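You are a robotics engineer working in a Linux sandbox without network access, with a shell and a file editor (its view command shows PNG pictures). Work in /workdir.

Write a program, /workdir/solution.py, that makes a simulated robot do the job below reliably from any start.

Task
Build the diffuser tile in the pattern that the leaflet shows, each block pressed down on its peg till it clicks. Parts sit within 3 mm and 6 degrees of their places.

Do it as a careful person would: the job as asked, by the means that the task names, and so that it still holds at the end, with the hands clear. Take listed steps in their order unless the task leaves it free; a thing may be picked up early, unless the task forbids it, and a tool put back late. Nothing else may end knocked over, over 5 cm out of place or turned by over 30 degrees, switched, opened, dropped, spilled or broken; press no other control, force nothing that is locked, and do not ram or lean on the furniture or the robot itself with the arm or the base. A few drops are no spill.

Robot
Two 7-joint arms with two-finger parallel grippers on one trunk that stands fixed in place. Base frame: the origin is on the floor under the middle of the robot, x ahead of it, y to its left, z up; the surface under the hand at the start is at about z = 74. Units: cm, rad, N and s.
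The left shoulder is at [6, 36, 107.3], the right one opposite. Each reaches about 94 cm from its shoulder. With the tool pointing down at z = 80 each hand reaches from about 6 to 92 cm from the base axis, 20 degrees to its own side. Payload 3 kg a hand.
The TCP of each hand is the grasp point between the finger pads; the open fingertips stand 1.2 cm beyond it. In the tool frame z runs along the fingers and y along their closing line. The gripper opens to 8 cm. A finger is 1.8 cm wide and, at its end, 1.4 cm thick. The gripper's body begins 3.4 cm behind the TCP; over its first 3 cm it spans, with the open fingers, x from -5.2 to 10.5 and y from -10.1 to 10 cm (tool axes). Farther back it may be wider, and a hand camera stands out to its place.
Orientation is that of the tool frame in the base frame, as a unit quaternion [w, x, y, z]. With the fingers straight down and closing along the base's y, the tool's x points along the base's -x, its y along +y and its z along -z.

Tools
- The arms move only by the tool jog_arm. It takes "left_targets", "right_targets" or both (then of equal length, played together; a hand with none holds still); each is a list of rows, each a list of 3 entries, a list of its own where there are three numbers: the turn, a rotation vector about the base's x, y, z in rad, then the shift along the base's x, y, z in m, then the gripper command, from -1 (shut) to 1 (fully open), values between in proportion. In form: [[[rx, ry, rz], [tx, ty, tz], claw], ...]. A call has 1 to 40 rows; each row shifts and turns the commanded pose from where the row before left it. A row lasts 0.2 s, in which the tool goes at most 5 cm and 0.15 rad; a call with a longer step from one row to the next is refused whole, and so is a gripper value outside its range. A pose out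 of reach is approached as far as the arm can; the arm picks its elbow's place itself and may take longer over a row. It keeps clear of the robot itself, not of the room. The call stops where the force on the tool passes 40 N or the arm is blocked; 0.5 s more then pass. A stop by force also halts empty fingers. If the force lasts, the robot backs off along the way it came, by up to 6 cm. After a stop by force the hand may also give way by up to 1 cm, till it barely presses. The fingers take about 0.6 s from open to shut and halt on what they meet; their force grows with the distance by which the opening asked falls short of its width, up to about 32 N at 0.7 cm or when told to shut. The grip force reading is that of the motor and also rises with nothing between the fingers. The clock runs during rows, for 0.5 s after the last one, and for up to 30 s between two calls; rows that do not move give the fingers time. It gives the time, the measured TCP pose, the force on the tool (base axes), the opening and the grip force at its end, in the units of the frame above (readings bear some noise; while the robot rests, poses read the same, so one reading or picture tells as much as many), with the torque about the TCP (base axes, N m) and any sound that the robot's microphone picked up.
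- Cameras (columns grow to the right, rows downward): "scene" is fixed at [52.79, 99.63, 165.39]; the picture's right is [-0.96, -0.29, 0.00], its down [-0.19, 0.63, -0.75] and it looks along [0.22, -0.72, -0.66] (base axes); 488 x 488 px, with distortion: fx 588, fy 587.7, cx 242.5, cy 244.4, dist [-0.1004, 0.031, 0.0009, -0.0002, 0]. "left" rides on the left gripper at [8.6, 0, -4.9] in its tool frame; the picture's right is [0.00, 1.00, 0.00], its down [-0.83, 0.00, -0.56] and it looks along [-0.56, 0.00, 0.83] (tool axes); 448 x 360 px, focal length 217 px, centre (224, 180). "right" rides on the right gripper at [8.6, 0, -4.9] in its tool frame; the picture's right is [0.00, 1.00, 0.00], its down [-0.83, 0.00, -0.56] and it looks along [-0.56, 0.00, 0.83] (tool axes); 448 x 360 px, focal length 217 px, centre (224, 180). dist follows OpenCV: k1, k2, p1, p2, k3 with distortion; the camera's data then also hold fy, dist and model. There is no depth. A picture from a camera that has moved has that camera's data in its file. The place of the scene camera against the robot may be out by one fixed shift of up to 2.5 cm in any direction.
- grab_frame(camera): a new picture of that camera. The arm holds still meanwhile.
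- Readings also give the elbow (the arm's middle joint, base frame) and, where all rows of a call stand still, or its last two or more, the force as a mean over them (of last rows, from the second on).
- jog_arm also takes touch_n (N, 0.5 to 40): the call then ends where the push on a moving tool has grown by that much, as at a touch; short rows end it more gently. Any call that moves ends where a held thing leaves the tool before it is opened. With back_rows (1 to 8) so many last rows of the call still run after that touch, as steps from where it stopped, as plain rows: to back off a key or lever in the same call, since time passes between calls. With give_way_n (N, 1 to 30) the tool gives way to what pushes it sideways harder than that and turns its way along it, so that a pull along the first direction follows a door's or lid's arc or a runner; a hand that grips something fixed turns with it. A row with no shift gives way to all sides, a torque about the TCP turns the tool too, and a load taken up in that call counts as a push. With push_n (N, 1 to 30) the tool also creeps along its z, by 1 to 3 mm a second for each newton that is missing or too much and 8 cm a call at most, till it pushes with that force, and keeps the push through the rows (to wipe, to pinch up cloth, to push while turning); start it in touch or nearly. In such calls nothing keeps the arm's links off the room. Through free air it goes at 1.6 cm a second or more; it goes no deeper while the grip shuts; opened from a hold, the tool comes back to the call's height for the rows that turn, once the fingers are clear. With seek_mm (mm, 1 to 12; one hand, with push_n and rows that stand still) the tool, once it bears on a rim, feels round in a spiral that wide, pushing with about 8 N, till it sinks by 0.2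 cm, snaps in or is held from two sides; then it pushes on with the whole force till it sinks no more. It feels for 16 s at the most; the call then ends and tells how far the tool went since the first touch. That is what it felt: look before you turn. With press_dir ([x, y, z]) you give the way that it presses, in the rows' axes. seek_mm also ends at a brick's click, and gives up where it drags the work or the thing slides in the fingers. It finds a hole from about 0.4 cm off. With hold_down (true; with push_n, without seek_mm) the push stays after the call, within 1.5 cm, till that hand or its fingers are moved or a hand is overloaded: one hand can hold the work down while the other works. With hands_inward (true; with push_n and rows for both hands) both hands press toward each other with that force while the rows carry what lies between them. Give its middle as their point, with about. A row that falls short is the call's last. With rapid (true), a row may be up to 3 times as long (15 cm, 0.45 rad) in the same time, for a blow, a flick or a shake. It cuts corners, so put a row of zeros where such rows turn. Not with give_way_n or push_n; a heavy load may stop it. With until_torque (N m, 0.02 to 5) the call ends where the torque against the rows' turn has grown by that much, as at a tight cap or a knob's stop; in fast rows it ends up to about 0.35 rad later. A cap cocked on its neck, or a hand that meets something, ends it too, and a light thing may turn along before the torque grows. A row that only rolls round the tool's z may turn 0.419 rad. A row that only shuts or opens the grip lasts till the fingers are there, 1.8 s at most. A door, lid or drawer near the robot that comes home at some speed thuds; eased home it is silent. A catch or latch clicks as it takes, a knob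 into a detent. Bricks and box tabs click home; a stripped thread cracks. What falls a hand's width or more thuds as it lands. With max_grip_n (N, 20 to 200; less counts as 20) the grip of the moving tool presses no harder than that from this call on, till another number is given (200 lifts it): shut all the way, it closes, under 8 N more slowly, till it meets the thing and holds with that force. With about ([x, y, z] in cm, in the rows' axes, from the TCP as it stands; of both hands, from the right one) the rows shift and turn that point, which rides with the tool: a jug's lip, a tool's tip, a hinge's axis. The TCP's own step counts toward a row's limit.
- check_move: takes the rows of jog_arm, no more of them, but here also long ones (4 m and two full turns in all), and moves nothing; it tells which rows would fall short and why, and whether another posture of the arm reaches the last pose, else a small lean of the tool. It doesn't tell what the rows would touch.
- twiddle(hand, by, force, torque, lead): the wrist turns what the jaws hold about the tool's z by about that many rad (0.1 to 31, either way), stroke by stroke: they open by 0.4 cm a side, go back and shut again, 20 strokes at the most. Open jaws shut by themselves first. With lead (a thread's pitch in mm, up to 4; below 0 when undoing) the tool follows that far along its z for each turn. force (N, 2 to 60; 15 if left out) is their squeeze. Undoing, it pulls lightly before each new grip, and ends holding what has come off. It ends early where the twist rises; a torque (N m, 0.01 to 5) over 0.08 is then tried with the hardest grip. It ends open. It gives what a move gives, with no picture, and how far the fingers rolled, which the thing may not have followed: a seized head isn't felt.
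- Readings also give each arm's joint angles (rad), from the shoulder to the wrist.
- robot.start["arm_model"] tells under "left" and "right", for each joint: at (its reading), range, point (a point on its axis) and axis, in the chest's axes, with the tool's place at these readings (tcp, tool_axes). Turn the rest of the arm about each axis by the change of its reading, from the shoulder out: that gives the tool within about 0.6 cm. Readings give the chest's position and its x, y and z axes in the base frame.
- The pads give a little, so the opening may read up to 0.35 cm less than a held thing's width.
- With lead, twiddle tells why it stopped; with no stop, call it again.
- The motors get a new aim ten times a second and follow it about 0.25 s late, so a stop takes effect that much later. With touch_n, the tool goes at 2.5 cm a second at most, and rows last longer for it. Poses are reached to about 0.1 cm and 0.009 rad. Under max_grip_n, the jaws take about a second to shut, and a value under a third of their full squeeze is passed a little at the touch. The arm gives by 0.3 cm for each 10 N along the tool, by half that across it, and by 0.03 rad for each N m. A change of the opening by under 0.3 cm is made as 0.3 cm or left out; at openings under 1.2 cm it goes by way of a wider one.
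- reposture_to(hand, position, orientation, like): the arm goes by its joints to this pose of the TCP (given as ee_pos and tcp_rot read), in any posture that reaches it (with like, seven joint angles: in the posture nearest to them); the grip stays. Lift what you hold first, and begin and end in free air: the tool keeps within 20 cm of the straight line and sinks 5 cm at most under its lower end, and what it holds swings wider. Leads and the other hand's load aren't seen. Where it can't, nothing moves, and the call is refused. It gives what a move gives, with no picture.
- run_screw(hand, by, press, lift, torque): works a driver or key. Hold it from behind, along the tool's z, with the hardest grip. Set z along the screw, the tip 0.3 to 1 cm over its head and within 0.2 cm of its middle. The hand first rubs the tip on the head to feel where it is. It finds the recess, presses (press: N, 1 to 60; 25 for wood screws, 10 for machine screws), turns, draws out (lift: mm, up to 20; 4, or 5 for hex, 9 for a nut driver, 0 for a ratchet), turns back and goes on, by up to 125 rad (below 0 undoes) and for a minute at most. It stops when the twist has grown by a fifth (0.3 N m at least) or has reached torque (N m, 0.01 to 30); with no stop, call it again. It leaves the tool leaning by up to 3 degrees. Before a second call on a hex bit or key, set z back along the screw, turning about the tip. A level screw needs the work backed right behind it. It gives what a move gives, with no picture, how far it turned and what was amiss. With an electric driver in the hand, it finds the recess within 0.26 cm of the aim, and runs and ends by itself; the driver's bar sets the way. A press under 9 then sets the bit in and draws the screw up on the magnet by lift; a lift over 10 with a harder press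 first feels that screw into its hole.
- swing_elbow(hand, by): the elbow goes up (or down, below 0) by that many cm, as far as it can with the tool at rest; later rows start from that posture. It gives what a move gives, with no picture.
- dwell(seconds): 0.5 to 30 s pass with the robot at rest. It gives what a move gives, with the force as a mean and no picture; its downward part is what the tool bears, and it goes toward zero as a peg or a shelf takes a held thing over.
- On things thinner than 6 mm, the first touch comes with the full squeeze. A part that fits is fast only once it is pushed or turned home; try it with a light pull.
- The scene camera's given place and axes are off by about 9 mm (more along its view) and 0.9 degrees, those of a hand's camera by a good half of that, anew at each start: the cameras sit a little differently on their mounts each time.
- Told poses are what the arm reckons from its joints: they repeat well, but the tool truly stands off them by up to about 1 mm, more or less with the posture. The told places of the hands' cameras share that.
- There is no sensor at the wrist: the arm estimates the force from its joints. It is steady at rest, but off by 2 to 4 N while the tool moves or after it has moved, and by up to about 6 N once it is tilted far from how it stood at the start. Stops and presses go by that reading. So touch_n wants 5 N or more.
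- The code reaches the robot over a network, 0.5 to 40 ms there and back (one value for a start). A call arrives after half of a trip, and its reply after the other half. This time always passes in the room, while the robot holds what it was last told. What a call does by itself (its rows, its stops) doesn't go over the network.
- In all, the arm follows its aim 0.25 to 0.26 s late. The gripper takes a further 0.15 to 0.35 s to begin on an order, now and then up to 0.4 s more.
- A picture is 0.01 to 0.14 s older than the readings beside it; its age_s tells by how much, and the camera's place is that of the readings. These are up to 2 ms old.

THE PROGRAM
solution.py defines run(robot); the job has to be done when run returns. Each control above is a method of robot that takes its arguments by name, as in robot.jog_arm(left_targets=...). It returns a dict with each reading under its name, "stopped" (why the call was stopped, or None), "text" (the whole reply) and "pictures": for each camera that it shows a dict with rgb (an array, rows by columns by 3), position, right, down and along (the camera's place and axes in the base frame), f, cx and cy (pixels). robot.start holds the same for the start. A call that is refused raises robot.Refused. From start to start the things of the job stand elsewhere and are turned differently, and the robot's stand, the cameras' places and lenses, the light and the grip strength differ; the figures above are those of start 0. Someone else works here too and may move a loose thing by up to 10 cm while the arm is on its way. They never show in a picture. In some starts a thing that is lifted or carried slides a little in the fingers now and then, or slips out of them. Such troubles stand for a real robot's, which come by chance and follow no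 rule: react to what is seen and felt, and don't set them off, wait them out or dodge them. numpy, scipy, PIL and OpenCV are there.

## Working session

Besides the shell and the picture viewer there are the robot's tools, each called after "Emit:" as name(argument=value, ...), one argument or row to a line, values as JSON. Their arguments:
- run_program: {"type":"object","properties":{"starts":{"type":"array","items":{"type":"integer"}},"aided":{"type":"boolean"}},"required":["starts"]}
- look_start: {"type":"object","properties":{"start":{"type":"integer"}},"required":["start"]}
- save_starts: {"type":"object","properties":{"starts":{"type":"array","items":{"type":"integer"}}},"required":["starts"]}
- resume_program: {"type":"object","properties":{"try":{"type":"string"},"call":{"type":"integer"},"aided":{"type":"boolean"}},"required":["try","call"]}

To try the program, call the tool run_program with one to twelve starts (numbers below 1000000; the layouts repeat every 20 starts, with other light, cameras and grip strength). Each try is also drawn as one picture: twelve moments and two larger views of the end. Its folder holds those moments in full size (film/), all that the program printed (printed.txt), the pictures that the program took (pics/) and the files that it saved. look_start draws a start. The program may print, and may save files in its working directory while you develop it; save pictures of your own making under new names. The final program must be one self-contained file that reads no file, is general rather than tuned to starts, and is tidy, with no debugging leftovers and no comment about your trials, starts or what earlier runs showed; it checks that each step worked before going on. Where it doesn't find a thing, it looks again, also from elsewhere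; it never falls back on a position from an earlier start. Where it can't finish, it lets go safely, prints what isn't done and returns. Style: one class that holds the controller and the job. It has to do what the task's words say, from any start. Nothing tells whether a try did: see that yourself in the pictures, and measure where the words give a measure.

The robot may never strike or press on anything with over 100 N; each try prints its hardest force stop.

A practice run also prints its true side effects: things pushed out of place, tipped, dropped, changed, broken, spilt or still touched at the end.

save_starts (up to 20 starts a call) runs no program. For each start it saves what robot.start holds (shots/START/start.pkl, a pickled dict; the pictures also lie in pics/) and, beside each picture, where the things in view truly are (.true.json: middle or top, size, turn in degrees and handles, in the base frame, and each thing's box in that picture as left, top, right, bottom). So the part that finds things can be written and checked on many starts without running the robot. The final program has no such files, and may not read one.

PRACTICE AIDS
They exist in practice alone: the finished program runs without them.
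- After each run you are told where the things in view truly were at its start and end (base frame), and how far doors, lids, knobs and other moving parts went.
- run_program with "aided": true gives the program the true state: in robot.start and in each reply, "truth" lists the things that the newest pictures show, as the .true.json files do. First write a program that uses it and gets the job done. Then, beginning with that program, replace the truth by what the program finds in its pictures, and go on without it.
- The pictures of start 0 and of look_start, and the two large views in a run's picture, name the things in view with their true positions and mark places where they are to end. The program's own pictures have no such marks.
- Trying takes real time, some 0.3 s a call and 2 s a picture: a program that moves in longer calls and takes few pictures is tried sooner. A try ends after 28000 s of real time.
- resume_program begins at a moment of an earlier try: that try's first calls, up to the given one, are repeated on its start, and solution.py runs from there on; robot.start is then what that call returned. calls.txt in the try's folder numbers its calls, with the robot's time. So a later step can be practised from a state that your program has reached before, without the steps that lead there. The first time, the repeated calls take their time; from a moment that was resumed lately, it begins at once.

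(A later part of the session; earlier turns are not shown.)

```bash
        return self.top_holds(kind) + [
            self.hold(kind, side * angle, np.array([-side * out, 0, along]), 2 + out + abs(along) / 4)
            for side, angle, out in itertools.product((-1, 1), range(35, 181, 5), (0.5, 1.2))
            for along in np.linspace(-ends, ends, 3 if ends < 3 else 5)]

    @staticmethod
    def tumbles(held):
        """How many quarter turns from upright a block is at best, when it is put down out of this hold."""
        return int(abs(held.angle) > 55) + int(abs(held.angle) > 145)

    def pose_for(self, held, target, quarter):
        """The tool's pose at which a block so held lies as the target does, turned about its axis by quarters."""
        rotation = target.rotation @ self.turn(quarter * np.pi / 2 * UP) @ held.rotation.T
        return target.centre - rotation @ held.centre, rotation

    def pose_cost(self, hand, pose, rise, margin):
        """How awkward a pose is for the arm, with the way that far up from it; infinite if it cannot be reached."""
        axis, arm = pose[1][:, 2], (pose[0] - self.shoulder(hand))[:2]
        outward = axis[:2] @ arm > 0.5 * np.linalg.norm(axis[:2]) * np.linalg.norm(arm)
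        steepest = (MOST_LEAN_OUTWARD if outward else MOST_LEAN) + 0.1 * margin
        if -axis[2] < np.cos(steepest) or abs(pose[1][2, 1]) > np.sin(MOST_LEAN):
            return np.inf
        slack, room = min(self.slack(hand, pose), self.slack(hand, self.backed(pose, rise))), self.heading(hand, pose)[1]
        apart = np.linalg.norm((pose[0] - HAND_LENGTH * axis - self.parking(self.other(hand))[0])[:2])
        if slack < LEAST_SLACK - 0.5 * margin or room < (5 - 2 * margin) * DEG or apart < 26 - margin:
            return np.inf
        failures = sum(other == hand and np.linalg.norm((place - pose[0])[:2]) < 4 and np.trace(rotation.T @ pose[1]) > 2.85
                       for other, (place, rotation) in self.failures)
        return 1.5 / min(slack, 4) + 0.2 / min(room, 1.5) + failures ** 2

    def pose_costs(self, hand, poses, opening, obstacles, rise, margin=0):
        """The same for many poses, which must also be clear.  A margin of 1 lets a planned pose be slightly off."""
        costs = np.array([self.pose_cost(hand, pose, rise, margin) for pose in poses])
        within = np.flatnonzero(costs < np.inf)
        gaps = np.min([self.clearances(hand, [self.backed(poses[k], back) for k in within], opening, obstacles) for back in (0, 2.5)], 0)
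        costs[within] += np.where(gaps > LEAST_GAP - 0.3 * margin, 0.5 / np.clip(gaps, 0.1, 1.5), np.inf)
        return costs

    def grips(self, block, holds, opening, obstacles):
        """For each hand and number of a hold that can be had on the block: the cost and quarter of its best side."""
        poses = [self.pose_for(held, block, quarter) for held in holds for quarter in range(4)]
        rise = max(LENGTH[block.kind], 5) if self.upright(block) else 5
        table = {}
        for hand in HANDS:
            costs = self.pose_costs(hand, poses, opening, obstacles, rise).reshape(-1, 4)
            table.update({(hand, k): (row.min(), row.argmin()) for k, row in enumerate(costs) if row.min() < np.inf})
        return table

    def plan_direct(self, kind, *without):
        """The easiest move of a block to a cell that can be made now, such that the other blocks also get a cell."""
        blocks, cells, holds = [block for block in self.loose if block.kind == kind], self.open_cells(kind), self.top_holds(kind)
        leaving = [self.grips(self.seat(cell), holds, RELEASING, self.obstacles(*without)) for cell in cells]

        def moves(*gone):
            table, costs = {}, np.full((len(blocks), len(cells)), 100.0)
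            for row, block in enumerate(blocks):
                for (hand, k), (cost, quarter) in self.grips(block, holds, PICKING, self.obstacles(block, *gone, *without)).items():
                    for column, leave in enumerate(leaving):
                        total = cost + holds[k].cost + leave.get((hand, k), [np.inf])[0]
                        if total < costs[row, column]:
                            costs[row, column] = total
                            table[row, column] = Record(block=block, hand=hand, held=holds[k], quarter=quarter, cell=cells[column])
            return table, costs

        (now, costs), (_, later) = moves(), moves(*blocks)

        def total_cost(pair):
            rest = np.delete(np.delete(later, pair[0], 0), pair[1], 1)
            return 1.2 * costs[pair] + rest[linear_sum_assignment(rest)].sum()

        return now[min(now, key=total_cost)] if now else None

    def free_spots(self, *gone):
        """The roomiest places on the board, each with how good it is."""
        grid = np.stack(np.meshgrid(np.linspace(-1, 1, 9), np.linspace(-1, 1, 17), 0), -1).reshape(-1, 3)
        spots = self.board.centre + grid * (self.board.half - 0.8 * WIDTH) @ self.board.rotation.T
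        spots = spots[abs((spots - self.plate.centre) @ self.plate.rotation)[:, :2].max(1) > PLATE_HALF + 1.3 * WIDTH]
        room = np.min([np.linalg.norm((spots - solid.centre)[:, :2], axis=1) for solid in self.solids(*gone)], 0).clip(0, 14)
        costs = np.linalg.norm(spots - self.reading["chest position"], axis=1) / 6 - room / 2
        return [(costs[k], spots[k]) for k in np.argsort(costs) if room[k] > 6][:24]

    def placement(self, hand, held, *gone, margin=0):
        """Where to put a held block down: upright if it can be, else so that it can be taken and turned further."""
        obstacles, choices = self.obstacles(*gone), []
        for cost, spot in self.free_spots(*gone):
            arm = spot - self.shoulder(hand)
            outward = np.arctan2(arm[1], arm[0])
            rests = [(0, self.plate.rotation)] + [(tumbles, self.turn((outward + yaw) * UP) @ self.turn([0, -tumbles * np.pi / 2, 0]))
                                                  for tumbles, yaw in ((1, 0), (1, -0.4), (1, 0.4), (2, 0))]
            for tumbles, rotation in rests:
                target = self.block(held.kind, spot, rotation, doubtful=tumbles > 0 or held.rotation[2, 2] > -0.85, moves=held.moves + 1)
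                target.centre[2] += self.floor - self.bottom(target)
                overhang = abs((spot - self.board.centre) @ self.board.rotation) + abs(self.board.rotation.T @ rotation) @ target.half - self.board.half
                if overhang[:2].max() < 0 and self.gaps([target], self.solids(*gone)).min() > 2:
                    choices += [Record(cost=cost + 20 * tumbles, tumbles=tumbles, target=target, quarter=quarter) for quarter in range(4)]
        poses = [self.pose_for(held, choice.target, choice.quarter) for choice in choices]
        costs = self.pose_costs(hand, poses, RELEASING, obstacles, 6, margin) + [choice.cost for choice in choices]
        for k in np.argsort(costs)[:min(np.isfinite(costs).sum(), 12)]:
            choice = choices[k]
            onward = [hold for hold in self.all_holds(held.kind) if self.tumbles(hold) < choice.tumbles]
            if not choice.tumbles or self.grips(choice.target, onward, PICKING, obstacles + [choice.target]):
                return choice
        return None

    def plan_lift(self, block, *without):
        """A move that takes the block to a free place, where it is as near to upright as it can be."""
        holds = self.all_holds(block.kind)
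        table = self.grips(block, holds, PICKING, self.obstacles(*without))
        for tumbles in range(3):
            ways = sorted((way for way in table if self.tumbles(holds[way[1]]) == tumbles), key=lambda way: table[way][0] + holds[way[1]].cost)
            for hand, k in ways[:8]:
                choice = self.placement(hand, holds[k], block, *without)
                if choice and choice.tumbles <= tumbles:
                    return Record(block=block, hand=hand, held=holds[k], quarter=table[hand, k][1], cell=None)
        return None

    def astray(self, block):
        """Whether a block has fallen over, or lies on the plate or on something else."""
        return not self.upright(block) or self.bottom(block) > self.floor + 0.5

    def plan(self, kind):
        """The next move: of a block that is astray, else of one of this kind; failing that, of one that is in the way."""
        astray = [block for block in self.loose if self.astray(block)]

        def attempt(*without):
            if astray:
                return next(filter(None, (self.plan_lift(block, *without) for block in astray)), None)
            return self.plan_direct(kind, *without)

        move = attempt()
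        if move:
            return move
        wanted = astray or [block for block in self.loose if block.kind == kind] + [self.seat(cell) for cell in self.open_cells(kind)]
        costs = []
        for block in self.loose:
            distance = min(np.linalg.norm((other.centre - block.centre)[:2]) for other in wanted)
            if distance < 14:
                costs.append((30 * block.moves - 20 * bool(attempt(block)) + distance, block))
        for _, block in sorted(costs, key=lambda pair: pair[0]):
            move = self.plan_lift(block)
            if move:
                return move
        raise self.Trouble(f"a {wanted[0].kind} block cannot be reached")

E
cat > src/70_job.py <<'E'
    # ------------------------------------------------------------------ handling

    def forget(self, block):
        self.loose = [other for other in self.loose if other is not block]

    def feel_height(self, hand):
        """Touches the top of a standing block with shut fingers, and calibrates the camera anew with that height."""
        choices = [(block, self.pose_for(self.hold(block.kind, 0, UP * (block.half[2] + FINGER_TIP), 0), block, quarter))
                   for block in self.loose if not self.astray(block) for quarter in range(4)]
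        costs = [self.pose_costs(hand, [self.raised(pose, -0.8)], SHUT, self.obstacles(block), 5)[0]
                 + np.linalg.norm(block.centre - self.plate.centre) / 50 for block, pose in choices]
        if not np.isfinite(costs).any():
            return
        block, pose = choices[np.argmin(costs)]
        self.go(hand, self.above(hand, pose, 3))
        self.check_block(self.look(hand), block)
        self.set_fingers(hand, SHUT)
        self.follow(hand, [self.raised(pose, 1.2)], 2.0, touch_n=8)
        if self.slide(hand, -2 * UP, 0.15, touch_n=6):
            raise self.Trouble(f"the top of a {block.kind} block was not felt")
        self.rest(hand, 4, push_n=6)
        floor = self.pose(hand)[0][2] - FINGER_TIP - LENGTH[block.kind]
        self.slide(hand, 4 * UP)
        self.set_fingers(hand, OPEN)
        if abs(floor - self.floor) > 0.8:
            raise self.Trouble(f"the top of a {block.kind} block was felt at the wrong height")
        self.plate.centre[2] = floor + PLATE_THICK
        self.calibrate(hand, self.circles[hand], height_known=True)
        for block in self.loose:
            if not self.astray(block):
                block.centre[2] = floor + block.half[2]

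    def take(self, move):
        """Looks at the block from close by, grips it and lifts it."""
        block, hand = move.block, move.hand
        self.go(hand, self.above(hand, self.pose_for(move.held, block, move.quarter), 4.5))
        self.set_fingers(hand, PICKING)
        self.check_block(self.look(hand), block)
        pose = self.pose_for(move.held, block, move.quarter)
        if not self.settle(hand, self.backed(pose, np.linalg.norm(self.pose(hand)[0] - pose[0])), np.zeros(3)):
            raise self.Trouble("the hand could not be lined up with a block")
        if not self.lower(hand, pose[0]):
            raise self.Trouble("the hand met something on its way down to a block")
        self.set_fingers(hand, SHUT)
        if abs(self.reading[hand + "_width"] - WIDTH + 0.03) > 0.25:
            block.doubtful = True
            raise self.Trouble(f"the fingers did not close squarely on a {block.kind} block")
        position, rotation = self.pose(hand)
        self.forget(block)
        self.held[hand] = self.block(block.kind, (block.centre - position) @ rotation * [1, 0, 1], move.held.rotation, moves=block.moves)
        if not self.slide(hand, self.above(hand, (position, rotation), 1.5)[0] - position):
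            raise self.Trouble(f"a {block.kind} block could not be lifted")

    def let_go(self, hand):
        self.held[hand] = None
        self.set_fingers(hand, RELEASING)
        self.slide(hand, 4 * UP)

    def set_down(self, hand):
        """Puts the held block down on a free part of the board."""
        for _ in range(3):
            choice = self.placement(hand, self.held[hand]) or self.placement(hand, self.held[hand], margin=1)
            if choice is None:
                break
            self.go(hand, self.above(hand, self.pose_for(self.held[hand], choice.target, choice.quarter), 2))
            self.check_held(self.look(hand))
            goal = self.pose_for(self.held[hand], choice.target, choice.quarter)
            if self.pose_costs(hand, [goal], RELEASING, self.obstacles(), 6, 1)[0] == np.inf:
                continue
            if not (self.settle(hand, self.above(hand, goal, 2), np.zeros(3)) and self.lower(hand, goal[0] + 0.7 * UP)):
                raise self.Trouble("a block met something on its way down")
            self.slide(hand, -2.5 * UP, 0.15, touch_n=6)
            choice.target.centre[:2] = self.carried(self.held[hand], self.pose(hand)).centre[:2]
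            self.loose.append(choice.target)
            self.let_go(hand)
            return
        raise self.Trouble("there is no place to put a block down")

    def mount_block(self, hand, cell):
        """Carries the held block to its cell, sets it on the peg and presses it home; tells whether that worked."""
        for _ in range(4):
            poses = [self.pose_for(self.held[hand], self.seat(cell), quarter) for quarter in range(4)]
            costs = self.pose_costs(hand, poses, RELEASING, self.obstacles(), max(LENGTH[self.pattern[cell]], 5), 1)
            if costs.min() == np.inf:
                return False
            self.go(hand, self.above(hand, poses[costs.argmin()], 2))
            view = self.look(hand)
            if not self.check_held(view):
                return False
            self.refine_plate(view)
            held = self.held[hand]
            goal = self.pose_for(held, self.seat(cell), costs.argmin())
            if self.pose_costs(hand, [goal], RELEASING, self.obstacles(), 5, 1)[0] == np.inf:
                continue
            if self.settle(hand, self.above(hand, goal, 2, 0.8), held.centre - held.rotation[:, 2] * held.half[2]) and self.find_peg(hand, goal):
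                home = self.clicked or self.press(hand, (10, 20))
                self.let_go(hand)
                if not home:
                    self.tamp(hand, cell)
                self.seated.add(cell)
                return True
            self.slide(hand, (self.above(hand, goal, 2)[0][2] - self.pose(hand)[0][2]) * UP)
        return False

    def find_peg(self, hand, goal):
        """Lowers the held block, feeling round for the peg if it comes to rest on top of it; tells whether it is on."""
        self.clicked = False
        self.lower(hand, np.append(self.pose(hand)[0][:2], goal[0][2] + 0.35))
        if 0.75 < self.pose(hand)[0][2] - goal[0][2] < PEG_HEIGHT + 0.6:
            self.rest(hand, 5, push_n=10, press_dir=[0, 0, -1], seek_mm=4)
        return self.clicked or self.pose(hand)[0][2] - goal[0][2] < 0.75

    def press(self, hand, forces):
        """Pushes straight down, harder and harder, till the block clicks."""
        for force in forces:
            self.rest(hand, 5, push_n=force, press_dir=[0, 0, -1])
            if self.clicked:
                break
        return self.clicked

    def tamp(self, hand, cell):
        """With the hand above a block that is on its peg: presses on its top with shut fingers till it clicks."""
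        seat = self.seat(cell)
        top = seat.centre + UP * seat.half[2]
        self.set_fingers(hand, SHUT)
        position, rotation = self.pose(hand)
        tip = rotation @ [0.9 * np.sign(-rotation[2, 0]) * (abs(rotation[2, 0]) > 0.05), 0, FINGER_TIP]
        self.slide(hand, np.append((top - tip - position)[:2], 0))
        self.clicked = False
        self.lower(hand, top - tip + 0.3 * UP)
        if not self.press(hand, (15, 30)):
            self.slide(hand, -1.2 * UP, 0.06)
        height = self.pose(hand)[0][2] + tip[2] - top[2]
        self.slide(hand, 5 * UP)
        self.set_fingers(hand, RELEASING)
        if not self.clicked and abs(height) > 0.2:
            raise self.Trouble(f"a {seat.kind} block did not click home")

    def peg_under(self, block):
        """The cell in which a loose block sits on its own peg, or None."""
        for cell in self.open_cells(block.kind):
            offset = block.centre - self.seat(cell).centre
            if np.linalg.norm(offset[:2]) < 0.5 and abs(offset[2]) < 0.8 and block.rotation[2, 2] > 0.98:
                return cell
        return None

    def press_home(self, block, cell):
        """Presses a block home that has dropped onto its peg."""
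        holds = [self.hold(block.kind, angle, UP * (block.half[2] + FINGER_TIP), abs(angle) / 10) for angle in range(-25, 26, 5)]
        table = self.grips(self.seat(cell), holds, SHUT, self.obstacles(block))
        if not table:
            raise self.Trouble(f"a {block.kind} block on its peg cannot be reached")
        hand, k = min(table, key=lambda way: table[way][0] + holds[way[1]].cost)
        self.go(hand, self.above(hand, self.pose_for(holds[k], self.seat(cell), table[hand, k][1]), 2))
        self.tamp(hand, cell)
        self.forget(block)
        self.seated.add(cell)

    # ------------------------------------------------------------------ the job

    def calibrate_cameras(self):
        if self.plate is None:
            self.find_plate()
        for hand in sorted(set(HANDS) - set(self.circles), key=lambda hand: np.linalg.norm(self.plate.centre - self.shoulder(hand))):
            self.measure_plate(hand)

    def know_blocks(self):
        """Makes sure that it is known how each loose block lies."""
        if not self.surveyed:
            self.survey()
        for block in [block for block in self.loose if block.doubtful]:
            self.inspect(block)

    def calibrate_height(self, hand):
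        self.know_blocks()
        self.feel_height(hand)

    def seat_one(self, kind):
        """Seats one more block, with whatever has to be stood up or moved aside first."""
        for _ in range(10):
            self.know_blocks()
            for block in self.loose:
                if cell := self.peg_under(block):
                    return self.press_home(block, cell)
            move = self.plan(kind)
            self.take(move)
            if move.cell and self.mount_block(move.hand, move.cell):
                return None
            if move.cell:
                self.failures.append((move.hand, self.pose(move.hand)))
            self.set_down(move.hand)
            self.loose[-1].doubtful |= move.cell is not None
        raise self.Trouble(f"no {kind} block could be brought to its peg")

    def recover(self):
        """Draws the hands back and puts down what they hold; what lies where has to be looked at anew."""
        for hand in HANDS:
            if not self.held[hand] and self.opening[hand] == SHUT and self.reading[hand + "_width"] > 1:
                self.set_fingers(hand, min(self.reading[hand + "_width"] + 1, OPEN))
            position, rotation = self.pose(hand)
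            if self.plate and position[2] < self.floor + 18 and not self.held[hand]:
                self.follow(hand, [self.backed((position, rotation), 3),
                                   self.within_reach(hand, self.raised((position, rotation), self.floor + 21 - position[2]), LEAST_SLACK)])
            if self.held[hand]:
                self.surveyed = True
                self.set_down(hand)
        self.surveyed = False

    def persist(self, step, *arguments, tries=7):
        """Does a step; if it goes wrong, recovers and does it again."""
        trouble = None
        for _ in range(tries):
            try:
                if trouble:
                    self.recover()
                return step(*arguments)
            except (self.Trouble, self.robot.Refused) as error:
                trouble = error
                print("Trouble:", trouble)
                self.failures += [(hand, self.pose(hand)) for hand in HANDS
                                  if np.linalg.norm(self.pose(hand)[0] - self.parking(hand)[0]) > 2]
        raise self.Trouble(str(trouble))

    def clear_hands(self):
        for hand in HANDS:
            if self.held[hand]:
                self.recover()
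        for hand in HANDS:
            self.park(hand)

    def run(self):
        try:
            self.persist(self.calibrate_cameras, tries=3)
            self.persist(self.read_leaflet, tries=2)
            for hand in HANDS:
                self.persist(self.calibrate_height, hand)
            for kind in LENGTH:
                while self.open_cells(kind):
                    self.persist(self.seat_one, kind)
            print("The tile is built.")
        except self.Trouble as trouble:
            left = ", ".join(f"{len(self.open_cells(kind))} {kind}" for kind in LENGTH) if self.pattern else "all"
            print(f"Not done: {trouble}.  Blocks still to be seated: {left}.")
        try:
            self.persist(self.clear_hands, tries=3)
        except self.Trouble as trouble:
            print(f"The hands could not be cleared: {trouble}.")


def run(robot):
    TileBuilder(robot).run()
E
python - <<'E'
import re
def sub(p,*pairs):
    s=open(p).read()
    for a,b in pairs:
        assert a in s,(p,a);s=s.replace(a,b)
    open(p,'w').write(s)
sub('/workdir/src/00_head.py',('''CELLS = list''','''# How far a block's fit may shift and turn, about the base's axes.
STANDING, FALLEN = (0.5, 0.5, 0.1, 0.002, 0.002, 0.15), (0.5, 0.5, 0.5, 0.15, 0.15, 0.15)
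CELLS = list'''))
sub('/workdir/src/30_vision.py',("def edge_scores(self, views, depths, outline,","def edge_scores(self, scene, outline,"),("for view, depth in zip(views, depths):","for view, depth in zip(scene.views, scene.depths):"))
sub('/workdir/src/40_plate.py',("depth = [self.depth_map(view, [])]","scene = self.scene([view], [])"),("self.edge_scores([view], depth, outline","self.edge_scores(scene, outline"),
 ("def refine_plate(self, view, held=None):","def refine_plate(self, view):"),("        plate = self.plate\n        edges = list(","        plate, held = self.plate, self.held[view.hand]\n        edges = list("))
sub('/workdir/src/45_leaflet.py',("def read_leaflet(self, hand):","def read_leaflet(self):"),("        plans = []\n","        hand, plans = min(HANDS, key=lambda hand: np.linalg.norm(self.plate.centre - self.shoulder(hand))), []\n"))
E
cat > t13.py <<'E'
from off2 import *
t,V=load('runs/009_start6');state(t,V[24]);t.failures=[];t.random=np.random.default_rng(0)
for b in t.loose:b.doubtful=False
t.board=t.box([70.7,11,t.floor],[14.5,33.5,0])
def show(m):
    p=t.pose_for(m.held,m.block,m.quarter)
    print(m.block.kind,m.block.centre,m.block.rotation[:,2],m.cell,m.hand,m.held.angle,m.held.centre,'yaw %.0f'%(t.heading(m.hand,p)[0]/DEG),'ax',p[1][:,2],'gap %.2f'%t.clearances(m.hand,[p],PICKING,t.obstacles(m.block))[0],end=' ')
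def play(kind,n=99):
    while t.open_cells(kind) and n:
        n-=1;t0=time.time();m=t.plan(kind);show(m);t.forget(m.block)
        if m.cell: t.seated.add(m.cell)
        else:
            m.held.moves=m.block.moves;c=t.placement(m.hand,m.held);t.loose.append(c.target);print('->',c.target.centre,c.tumbles,t.pose_for(m.held,c.target,c.quarter)[1][:,2],end=' ')
        print('%.1fs'%(time.time()-t0))
        if n>50 and not full and not any(map(t.astray,t.loose)):break
import copy
full=False
for kind in LENGTH:
    for tip,yaw in ((90,0),(90,180),(90,70),(180,10)):
        keep=copy.deepcopy((t.loose,t.seated));b=min([b for b in t.loose if b.kind==kind],key=lambda b:abs(b.centre[1]+5))
        b.rotation=t.turn(yaw*DEG*UP)@t.turn([0,tip*DEG,0]);b.centre[0]-=2*(kind!='walnut');b.centre[2]+=t.floor-t.bottom(b);print('--',kind,tip,yaw,t.gaps([b],t.solids(b)).min().round(1))
        try:play(kind,57)
        except t.Trouble as e:print('TROUBLE',e)
        t.loose,t.seated=keep
    full=True;print('== normal');play(kind);full=False
E
python t13.py 2>&1 | cut -c1-210
```

```text
-- birch 90 0 3.2
Traceback (most recent call last):
  File "/workdir/t13.py", line 22, in <module>
    try:play(kind,57)
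        ~~~~^^^^^^^^^
  File "/workdir/t13.py", line 10, in play
    n-=1;t0=time.time();m=t.plan(kind);show(m);t.forget(m.block)
                          ~~~~~~^^^^^^
  File "<string>", line 1138, in plan
  File "<string>", line 1135, in attempt
  File "<string>", line 1135, in <genexpr>
  File "<string>", line 1120, in plan_lift
  File "<string>", line 1093, in placement
TypeError: 'list' object is not callable
```

```bash
cd /workdir && ls && cat mk.sh && wc -l src/*.py && cat src/00_head.py src/10_motion.py src/20_geometry.py
```

```text
fit0.py
lib0.py
mk.sh
mont.py
off.py
off2.py
pics
runs
shots
show.py
solution.py
src
src_v1
start0
t1.py
t10.py
t11.py
t12.py
t13.py
t2.py
t3.py
t4.py
t5.py
t6.py
t7.py
t8.py
t9.py
v
#!/bin/bash
cd /workdir; if [ "$1" = final ]; then cat src/[0-9]*.py > solution.py; else cat src/[0-9]*.py src/dev_wrap.py > solution.py; fi; python -c "import solution" && wc -l solution.py
   57 src/00_head.py
  180 src/10_motion.py
  134 src/20_geometry.py
  177 src/30_vision.py
  127 src/40_plate.py
   80 src/45_leaflet.py
  239 src/50_blocks.py
  158 src/60_plan.py
  251 src/70_job.py
   35 src/dev_collect.py
  110 src/dev_wrap.py
 1548 total
"""Builds the diffuser tile that the leaflet shows, with two arms and their hand cameras.

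Lengths are in cm, forces in N, angles in rad.  A pose is a pair (position, rotation matrix).
"""
import itertools
from types import SimpleNamespace as Record

import cv2
import numpy as np
from scipy.optimize import least_squares, linear_sum_assignment
from scipy.spatial.transform import Rotation

HANDS = ("left", "right")
SIDE = {"left": 1, "right": -1}
UP = np.array([0.0, 0.0, 1.0])
DEG = np.pi / 180

# The kit.  The kinds stand in the order of the leaflet's steps.
LENGTH = {"birch": 3.5, "cedar": 6.0, "oak": 8.5, "walnut": 11.0}
WIDTH = 4.0
PITCH = 4.3
PLATE_HALF, PLATE_THICK = 9.2, 1.8
PEG_HALF, PEG_TIP_HALF, PEG_SHOULDER, PEG_HEIGHT = 0.7, 0.5, 1.1, 1.4
MARK_HALF = 1.7
# How far a block's fit may shift and turn, about the base's axes.
STANDING, FALLEN = (0.5, 0.5, 0.1, 0.002, 0.002, 0.15), (0.5, 0.5, 0.5, 0.15, 0.15, 0.15)
CELLS = list(itertools.product(range(4), repeat=2))

# Usual colours, as the mean and spread of log(red / green), log(green / blue) and log(red).
COLOURS = {
    "birch": ((0.19, 0.07, 5.0), (0.10, 0.13, 0.5)), "cedar": ((1.0, 0.05, 4.6), (0.20, 0.17, 0.6)),
    "oak": ((0.44, 0.65, 4.8), (0.12, 0.30, 0.6)), "walnut": ((0.52, -0.08, 3.7), (0.20, 0.28, 0.55)),
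    "board": ((-0.02, -0.19, 4.1), (0.11, 0.11, 0.4)), "table": ((0.11, -0.33, 4.7), (0.07, 0.10, 0.25)),
}
# The leaflet's inks in the same terms, against its paper.
INKS = {"birch": (0.15, 0.27, -0.29), "cedar": (0.89, 0.08, -0.61), "oak": (0.37, 0.78, -0.39), "walnut": (0.3, -0.06, -1.35)}

# The robot.
TABLE_Z = 74.0
ARM_SPAN, WRIST_OFFSET, HAND_LENGTH = 71.9, 8.8, 20.7
TOOL_DOWN = np.diag([-1.0, 1.0, -1.0])
FINGER_TIP = 1.2
OPEN, PICKING, RELEASING, SHUT = 8.0, 5.6, 4.9, 0.0
LEAST_GAP, LEAST_SLACK = 0.25, 0.9
MOST_LEAN, MOST_LEAN_OUTWARD = 41 * DEG, 57 * DEG

# Yaw (from the way that the arm points), lean and roll of the left hand, in degrees, for looking at a thing.
ROUND_PLATE = ((0, 20, 0), (0, -10, 0), (65, 0, -20), (-65, 0, 25), (-120, -10, 20), (-170, -25, 0))
ROUND_BLOCK = ((100, 8, 0), (50, 14, 0), (0, 14, 0), (-55, 14, 0), (-110, 8, 0), (-175, 0, 0))


class TileBuilder:
    """The controller and the job."""

    class Trouble(Exception):
        """A step did not work."""

    def __init__(self, robot):
        self.robot = robot
        self.reading = robot.start
        self.opening = {hand: OPEN for hand in HANDS}
        self.held = {hand: None for hand in HANDS}  # in the tool's frame
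        self.mount = {hand: np.zeros(6) for hand in HANDS}  # shift and turn of the camera from its told pose
        self.lens = {hand: self.lens_in_tool(hand) for hand in HANDS}
        self.circles = {}  # for each hand, the pictures on which its camera is calibrated
        self.failures = []  # hands and poses at which a step went wrong
        self.random = np.random.default_rng(0)
        self.clicked = False
        self.plate = None
        self.board = None
        self.pattern = {}
        self.fixtures = []
        self.loose = []
        self.seated = set()
        self.surveyed = False

    # ------------------------------------------------------------------ the arms

    def pose(self, hand):
        w, x, y, z = self.reading[hand + "_tcp_rot"]
        return np.array(self.reading[hand + "_ee_pos"], float), Rotation.from_quat([x, y, z, w]).as_matrix()

    @staticmethod
    def turn(vector):
        return Rotation.from_rotvec(vector).as_matrix()

    def attitude(self, yaw, lean=0.0, roll=0.0):
        return self.turn(yaw * UP) @ self.turn([roll, 0, 0]) @ self.turn([0, -lean, 0]) @ TOOL_DOWN

    def shoulder(self, hand):
        return np.array(self.reading["chest position"]) + self.robot.start["arm_model"][hand]["point"][0]

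    def heading(self, hand, pose):
        """The tool's yaw, counted so that it is continuous over the wrist's range, and the wrist's room."""
        arm = pose[0] - self.shoulder(hand)
        middle = np.arctan2(arm[1], arm[0]) - SIDE[hand] * 45 * DEG
        off = (np.arctan2(-pose[1][0, 1], pose[1][1, 1]) - middle + np.pi) % (2 * np.pi) - np.pi
        return middle + off, 164 * DEG - abs(off)

    def wrist(self, hand, pose):
        """Where the wrist bends: behind the hand, and off its axis toward the shoulder."""
        axis = pose[1][:, 2]
        back = pose[0] - HAND_LENGTH * axis
        inward = self.shoulder(hand) - back
        inward -= (inward @ axis) * axis
        return back + WRIST_OFFSET * inward / np.linalg.norm(inward)

    def slack(self, hand, pose):
        """How far the arm is from being stretched."""
        return ARM_SPAN - np.linalg.norm(self.wrist(hand, pose) - self.shoulder(hand))

    def between(self, hand, start, end, step=4.0):
        """Poses from start to end, one for each row, with the wrist going the way round that it can."""
        yaw0, yaw1 = self.heading(hand, start)[0], self.heading(hand, end)[0]
        tilt0, tilt1 = self.turn(-yaw0 * UP) @ start[1], self.turn(-yaw1 * UP) @ end[1]
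        swing = Rotation.from_matrix(tilt1 @ tilt0.T).as_rotvec()
        angle = abs(yaw1 - yaw0) + np.linalg.norm(swing)
        count = int(np.ceil(max(np.linalg.norm(end[0] - start[0]) / step, angle / 0.14, 1)))
        least = min(1.5, self.slack(hand, start), self.slack(hand, end)) - 0.1
        while True:
            poses = [self.within_reach(hand, (start[0] + s * (end[0] - start[0]),
                                              self.turn((yaw0 + s * (yaw1 - yaw0)) * UP) @ self.turn(s * swing) @ tilt0),
                                       least) for s in np.arange(1, count + 1) / count]
            if np.linalg.norm(np.diff([start[0]] + [p for p, _ in poses], axis=0), axis=1).max() < 4.9:
                return poses
            count += 1

    def within_reach(self, hand, pose, slack):
        """The pose, drawn level toward the shoulder till the arm has that much slack."""
        inward = (self.shoulder(hand) - pose[0]) * [1, 1, 0]
        for _ in range(4):
            missing = max(slack - self.slack(hand, pose), 0)
            pose = (pose[0] + inward / np.linalg.norm(inward) * missing, pose[1])
        return pose

    @staticmethod
    def raised(pose, rise):
        return pose[0] + rise * UP, pose[1]

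    @staticmethod
    def backed(pose, distance):
        """The pose, drawn back as steeply as the fingers can slide off what is between them."""
        way = UP - pose[1][2, 1] * pose[1][:, 1]
        return pose[0] + distance * way / np.linalg.norm(way), pose[1]

    def jog(self, hand, rows, **options):
        """Runs rows of (turn, shift); tells whether they ran to their end."""
        claw = self.opening[hand] / 4 - 1
        targets = [[[float(a) for a in turn], [float(a) / 100 for a in shift], claw] for turn, shift in rows]
        self.reading = self.robot.jog_arm(**{hand + "_targets": targets}, **options)
        self.clicked |= any(line.startswith("heard") and ("snap" in line or "click" in line)
                            for line in self.reading["text"].splitlines())
        if self.held[hand] and (self.reading[hand + "_width"] < WIDTH - 1 or "left the tool" in str(self.reading["stopped"])):
            self.held[hand] = None
            raise self.Trouble("a block slipped out of the fingers")
        return not self.reading["stopped"]

    def rest(self, hand, rows=1, **options):
        return self.jog(hand, [(np.zeros(3), np.zeros(3))] * rows, **options)

    def set_fingers(self, hand, opening):
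        if opening != self.opening[hand]:
            self.opening[hand] = opening
            self.rest(hand)

    def follow(self, hand, waypoints, step=4.0, **options):
        """Goes by straight lines through the waypoints; tells whether the tool got to the last."""
        poses = [self.pose(hand)]
        for waypoint in waypoints:
            poses += self.between(hand, poses[-1], waypoint, step) + [waypoint]
        rows = [(Rotation.from_matrix(b[1] @ a[1].T).as_rotvec(), b[0] - a[0]) for a, b in zip(poses, poses[1:])]
        if not all(self.jog(hand, rows[first:first + 40], **options) for first in range(0, len(rows), 40)):
            return False
        position, rotation = self.pose(hand)
        return np.linalg.norm(position - poses[-1][0]) < 0.6 and Rotation.from_matrix(rotation @ poses[-1][1].T).magnitude() < 0.04

    def slide(self, hand, shift, step=2.0, **options):
        """A straight move without any turn."""
        count = int(np.linalg.norm(shift) / step) + 1
        return self.jog(hand, [(np.zeros(3), shift / count)] * count, **options)

    def lower(self, hand, position):
        """Comes down to the position, but no further than to a touch."""
        return self.slide(hand, position - self.pose(hand)[0], 0.5, touch_n=8)

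    def travel(self, hand, goal):
        """Goes to a pose in free air: up as far as needed, across and down."""
        start, obstacles = self.pose(hand), self.obstacles()
        opening, held = self.reading[hand + "_width"], self.held[hand]
        needed = min(1.2, *(self.clearances(hand, [start, goal], opening, obstacles, held) - 0.1))
        for height in np.arange(min(start[0][2], goal[0][2]), 116, 1.5):
            up, over = (self.within_reach(hand, self.raised(end, max(height - end[0][2], 0)), min(self.slack(hand, end), LEAST_SLACK))
                        for end in (start, goal))
            if self.clearances(hand, [up] + self.between(hand, up, over, 1.5), opening, obstacles, held).min() >= max(needed, 0.5):
                waypoints = [pose for pose, end in ((up, start), (over, goal)) if pose[0][2] > end[0][2]] + [goal]
                if not self.follow(hand, waypoints, 3.0 if held else 4.0):
                    raise self.Trouble(f"the {hand} arm did not get where it was sent")
                return
        raise self.Trouble(f"there is no clear way for the {hand} arm")

    def parking(self, hand):
        return self.shoulder(hand) + [38, SIDE[hand] * 11, 2], self.attitude(0)

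    def park(self, hand):
        if np.linalg.norm(self.pose(hand)[0] - self.parking(hand)[0]) > 2:
            self.travel(hand, self.parking(hand))

    @staticmethod
    def other(hand):
        return HANDS[1 - HANDS.index(hand)]

    def go(self, hand, goal):
        """Travels to the goal with the other hand out of the way."""
        self.park(self.other(hand))
        self.travel(hand, goal)

    def above(self, hand, pose, least, gap=1.3):
        """The lowest pose, at least that much above the given one, at which the hand and its load are well clear."""
        poses = [self.backed(pose, rise) for rise in np.arange(least, 30, 0.5)]
        clear = self.clearances(hand, poses, self.reading[hand + "_width"], self.obstacles(), self.held[hand]) >= gap
        return poses[np.argmax(clear) if clear.any() else 0]

    def settle(self, hand, goal, point):
        """Corrects the tool's pose till it is level with the goal and the point (tool frame) is where it should be."""
        for _ in range(4):
            position, rotation = self.pose(hand)
            if Rotation.from_matrix(goal[1] @ rotation.T).magnitude() < 0.008:
                break
            self.follow(hand, [goal], 2.0)
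        for _ in range(3):
            position, rotation = self.pose(hand)
            miss = goal[0] + goal[1] @ point - position - rotation @ point
            if np.linalg.norm(miss[:2]) < 0.08:
                break
            self.slide(hand, miss)
        return np.linalg.norm(miss[:2]) < 0.3

    # ------------------------------------------------------------------ solids

    @staticmethod
    def box(centre, half, rotation=np.eye(3), **more):
        return Record(centre=np.array(centre, float), half=np.array(half, float), rotation=rotation, **more)

    def hand_boxes(self, pose, opening):
        """Body, camera, its stalk, the box opposite, the wrist and both fingers."""
        parts = [((0, 0, -4.9), (2.1, 10.2, 1.5)), ((0, 0, -8.4), (3.1, 10.4, 2.0)),
                 ((9.1, 0, -6.6), (1.5, 1.3, 1.75)), ((5.0, 0, -8.0), (3.0, 0.6, 1.5)),
                 ((-3.6, 0, -6.4), (1.6, 1.7, 1.8)), ((0, 0, -18), (5.0, 5.0, 8.0))]
        for side in (-1, 1):
            parts += [((0, side * (opening / 2 + 0.7), 0.1), (0.9, 0.7, 1.1)),
                      ((0, side * (opening / 2 + 1.2), -1.6), (1.0, 0.85, 0.6)),
                      ((0, side * (opening / 2 + 1.7), -2.8), (1.05, 0.95, 0.6))]
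        return [self.box(pose[0] + pose[1] @ centre, half, pose[1]) for centre, half in parts]

    @staticmethod
    def stacked(boxes):
        return [np.array([getattr(box, name) for box in boxes]) for name in ("centre", "half", "rotation")]

    def gaps(self, some, others):
        """The gap between each of some boxes and each of the others, by their separating axes."""
        (centre_a, half_a, axes_a), (centre_b, half_b, axes_b) = self.stacked(some), self.stacked(others)
        local = np.einsum("abi,bij->abj", centre_a[:, None] - centre_b, axes_b)
        gaps = np.linalg.norm(np.maximum(abs(local) - half_b, 0), axis=2) - np.linalg.norm(half_a, axis=1)[:, None]
        a, b = np.nonzero(gaps < 3)
        rows_a, rows_b = axes_a[a].swapaxes(1, 2), axes_b[b].swapaxes(1, 2)
        crossed = np.cross(rows_a[:, :, None], rows_b[:, None]).reshape(-1, 9, 3)
        sizes = np.linalg.norm(crossed, axis=2, keepdims=True)
        axes = np.concatenate([rows_a, rows_b, np.where(sizes > 0.02, crossed / np.maximum(sizes, 0.02), rows_a[:, :1])], 1)
        extent = abs(axes @ axes_a[a]) @ half_a[a, :, None] + abs(axes @ axes_b[b]) @ half_b[b, :, None]
        gaps[a, b] = (abs(axes @ (centre_b[b] - centre_a[a])[..., None]) - extent).max(axis=(1, 2))
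        return gaps

    def carried(self, held, pose):
        """A block whose pose is given in the tool's frame, in the base frame."""
        return self.block(held.kind, pose[0] + pose[1] @ held.centre, pose[1] @ held.rotation)

    def clearances(self, hand, poses, opening, obstacles, held=None):
        """For each pose, the least gap between the obstacles and the hand with its wrist and what it holds."""
        parts = []
        for pose in poses:
            parts += self.hand_boxes(pose, opening) + [self.box(self.wrist(hand, pose), (7.5, 7.5, 5.5))]
            parts += [self.carried(held, pose)] if held else []
        return self.gaps(parts, obstacles).reshape(len(poses), -1).min(1) if poses else np.zeros(0)

    @staticmethod
    def bottom(box):
        return box.centre[2] - abs(box.rotation[2]) @ box.half

    @staticmethod
    def upright(block):
        return block.rotation[2, 2] > np.cos(4 * DEG)

    @property
    def floor(self):
        """The height of the board on which the plate and the blocks lie."""
        return self.plate.centre[2] - PLATE_THICK

    def plate_box(self, rise):
        return self.box(self.plate.centre + UP * (rise - PLATE_THICK) / 2, [PLATE_HALF, PLATE_HALF, (rise + PLATE_THICK) / 2],
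                        self.plate.rotation)

    def seat(self, cell):
        """The block that belongs in the cell, as it will sit there."""
        kind = self.pattern[cell]
        return self.block(kind, self.plate.centre + self.plate.rotation @ self.cell_offset(cell) + UP * LENGTH[kind] / 2,
                          self.plate.rotation)

    def open_cells(self, *kinds):
        return [cell for cell, kind in self.pattern.items() if kind in kinds and cell not in self.seated]

    def solids(self, *but):
        """The blocks that are known, loose or seated, and the plate."""
        blocks = [block for block in self.loose if not any(block is other for other in but)]
        return blocks + [self.seat(cell) for cell in self.seated] + [self.plate_box(0)]

    def obstacles(self, *but):
        """What a hand must keep clear of.  While the blocks' places are in doubt, that is a layer as tall as they are."""
        if self.plate is None:
            return [self.box([70, 0, TABLE_Z], [100, 100, 18])]
        ground = self.box(self.plate.centre - UP * PLATE_THICK, [100, 100, 0 if self.surveyed else max(LENGTH.values()) + 2])
        return self.solids(*but) + self.fixtures + [self.plate_box(PEG_HEIGHT), ground]

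    def first_hit(self, eye, rays, boxes, margin=0.0):
        """At what multiple of each ray from the eye it first meets one of the boxes; infinite if it misses."""
        nearest = np.full(len(rays), np.inf)
        for box in boxes:
            start, way = (eye - box.centre) @ box.rotation, rays @ box.rotation + 1e-12
            low, high = (-box.half - margin - start) / way, (box.half + margin - start) / way
            enter, leave = np.minimum(low, high).max(1), np.maximum(low, high).min(1)
            nearest = np.where((enter < leave) & (enter > 0), np.minimum(nearest, enter), nearest)
        return nearest

    @staticmethod
    def outline(edges, spacing):
        """Points along edges (start, end, normals of the two faces), each with its direction and normals."""
        points = []
        for start, end, normal_a, normal_b in (map(np.array, edge) for edge in edges):
            length = np.linalg.norm(end - start)
            count = max(int(length / spacing), 1)
            points += [(start + (end - start) * (k + 1) / (count + 1), (end - start) / length, normal_a, normal_b)
                       for k in range(count)]
        return np.array(points, float)

    @staticmethod
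    def box_edges(half, centre=(0, 0, 0)):
        unit = np.eye(3)
        for along, (a, b) in itertools.product(range(3), itertools.product((-1, 1), repeat=2)):
            normal_a, normal_b = a * unit[along - 1], b * unit[along - 2]
            middle = centre + (normal_a + normal_b) * half
            yield middle - unit[along] * half, middle + unit[along] * half, normal_a, normal_b

    @staticmethod
    def cell_offset(cell):
        return np.array([cell[0] - 1.5, cell[1] - 1.5, 0]) * PITCH

    def plate_edges(self, mark, pegs):
        """The plate's rim, its mark and the given pegs, from the middle of its top."""
        sides = [np.array(side, float) for side in ((1, 0, 0), (0, 1, 0), (-1, 0, 0), (0, -1, 0))]
        for out, along in zip(sides, sides[1:] + sides[:1]):
            def edge(middle, half, normal_a, normal_b):
                return middle + half * (out - along), middle + half * (out + along), normal_a, normal_b
            yield edge(0, PLATE_HALF, UP, UP)
            yield edge(self.cell_offset(mark), MARK_HALF, UP, UP)
            for foot in map(self.cell_offset, pegs):
                slope = out + UP * (PEG_HALF - PEG_TIP_HALF) / (PEG_HEIGHT - PEG_SHOULDER)
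                yield edge(foot, PEG_HALF, out, out)
                yield edge(foot + UP * PEG_SHOULDER, PEG_HALF, out, slope)
                yield edge(foot + UP * PEG_HEIGHT, PEG_TIP_HALF, UP, UP)
                corner = foot + PEG_HALF * (out + along)
                yield corner, corner + UP * PEG_SHOULDER, out, along
```

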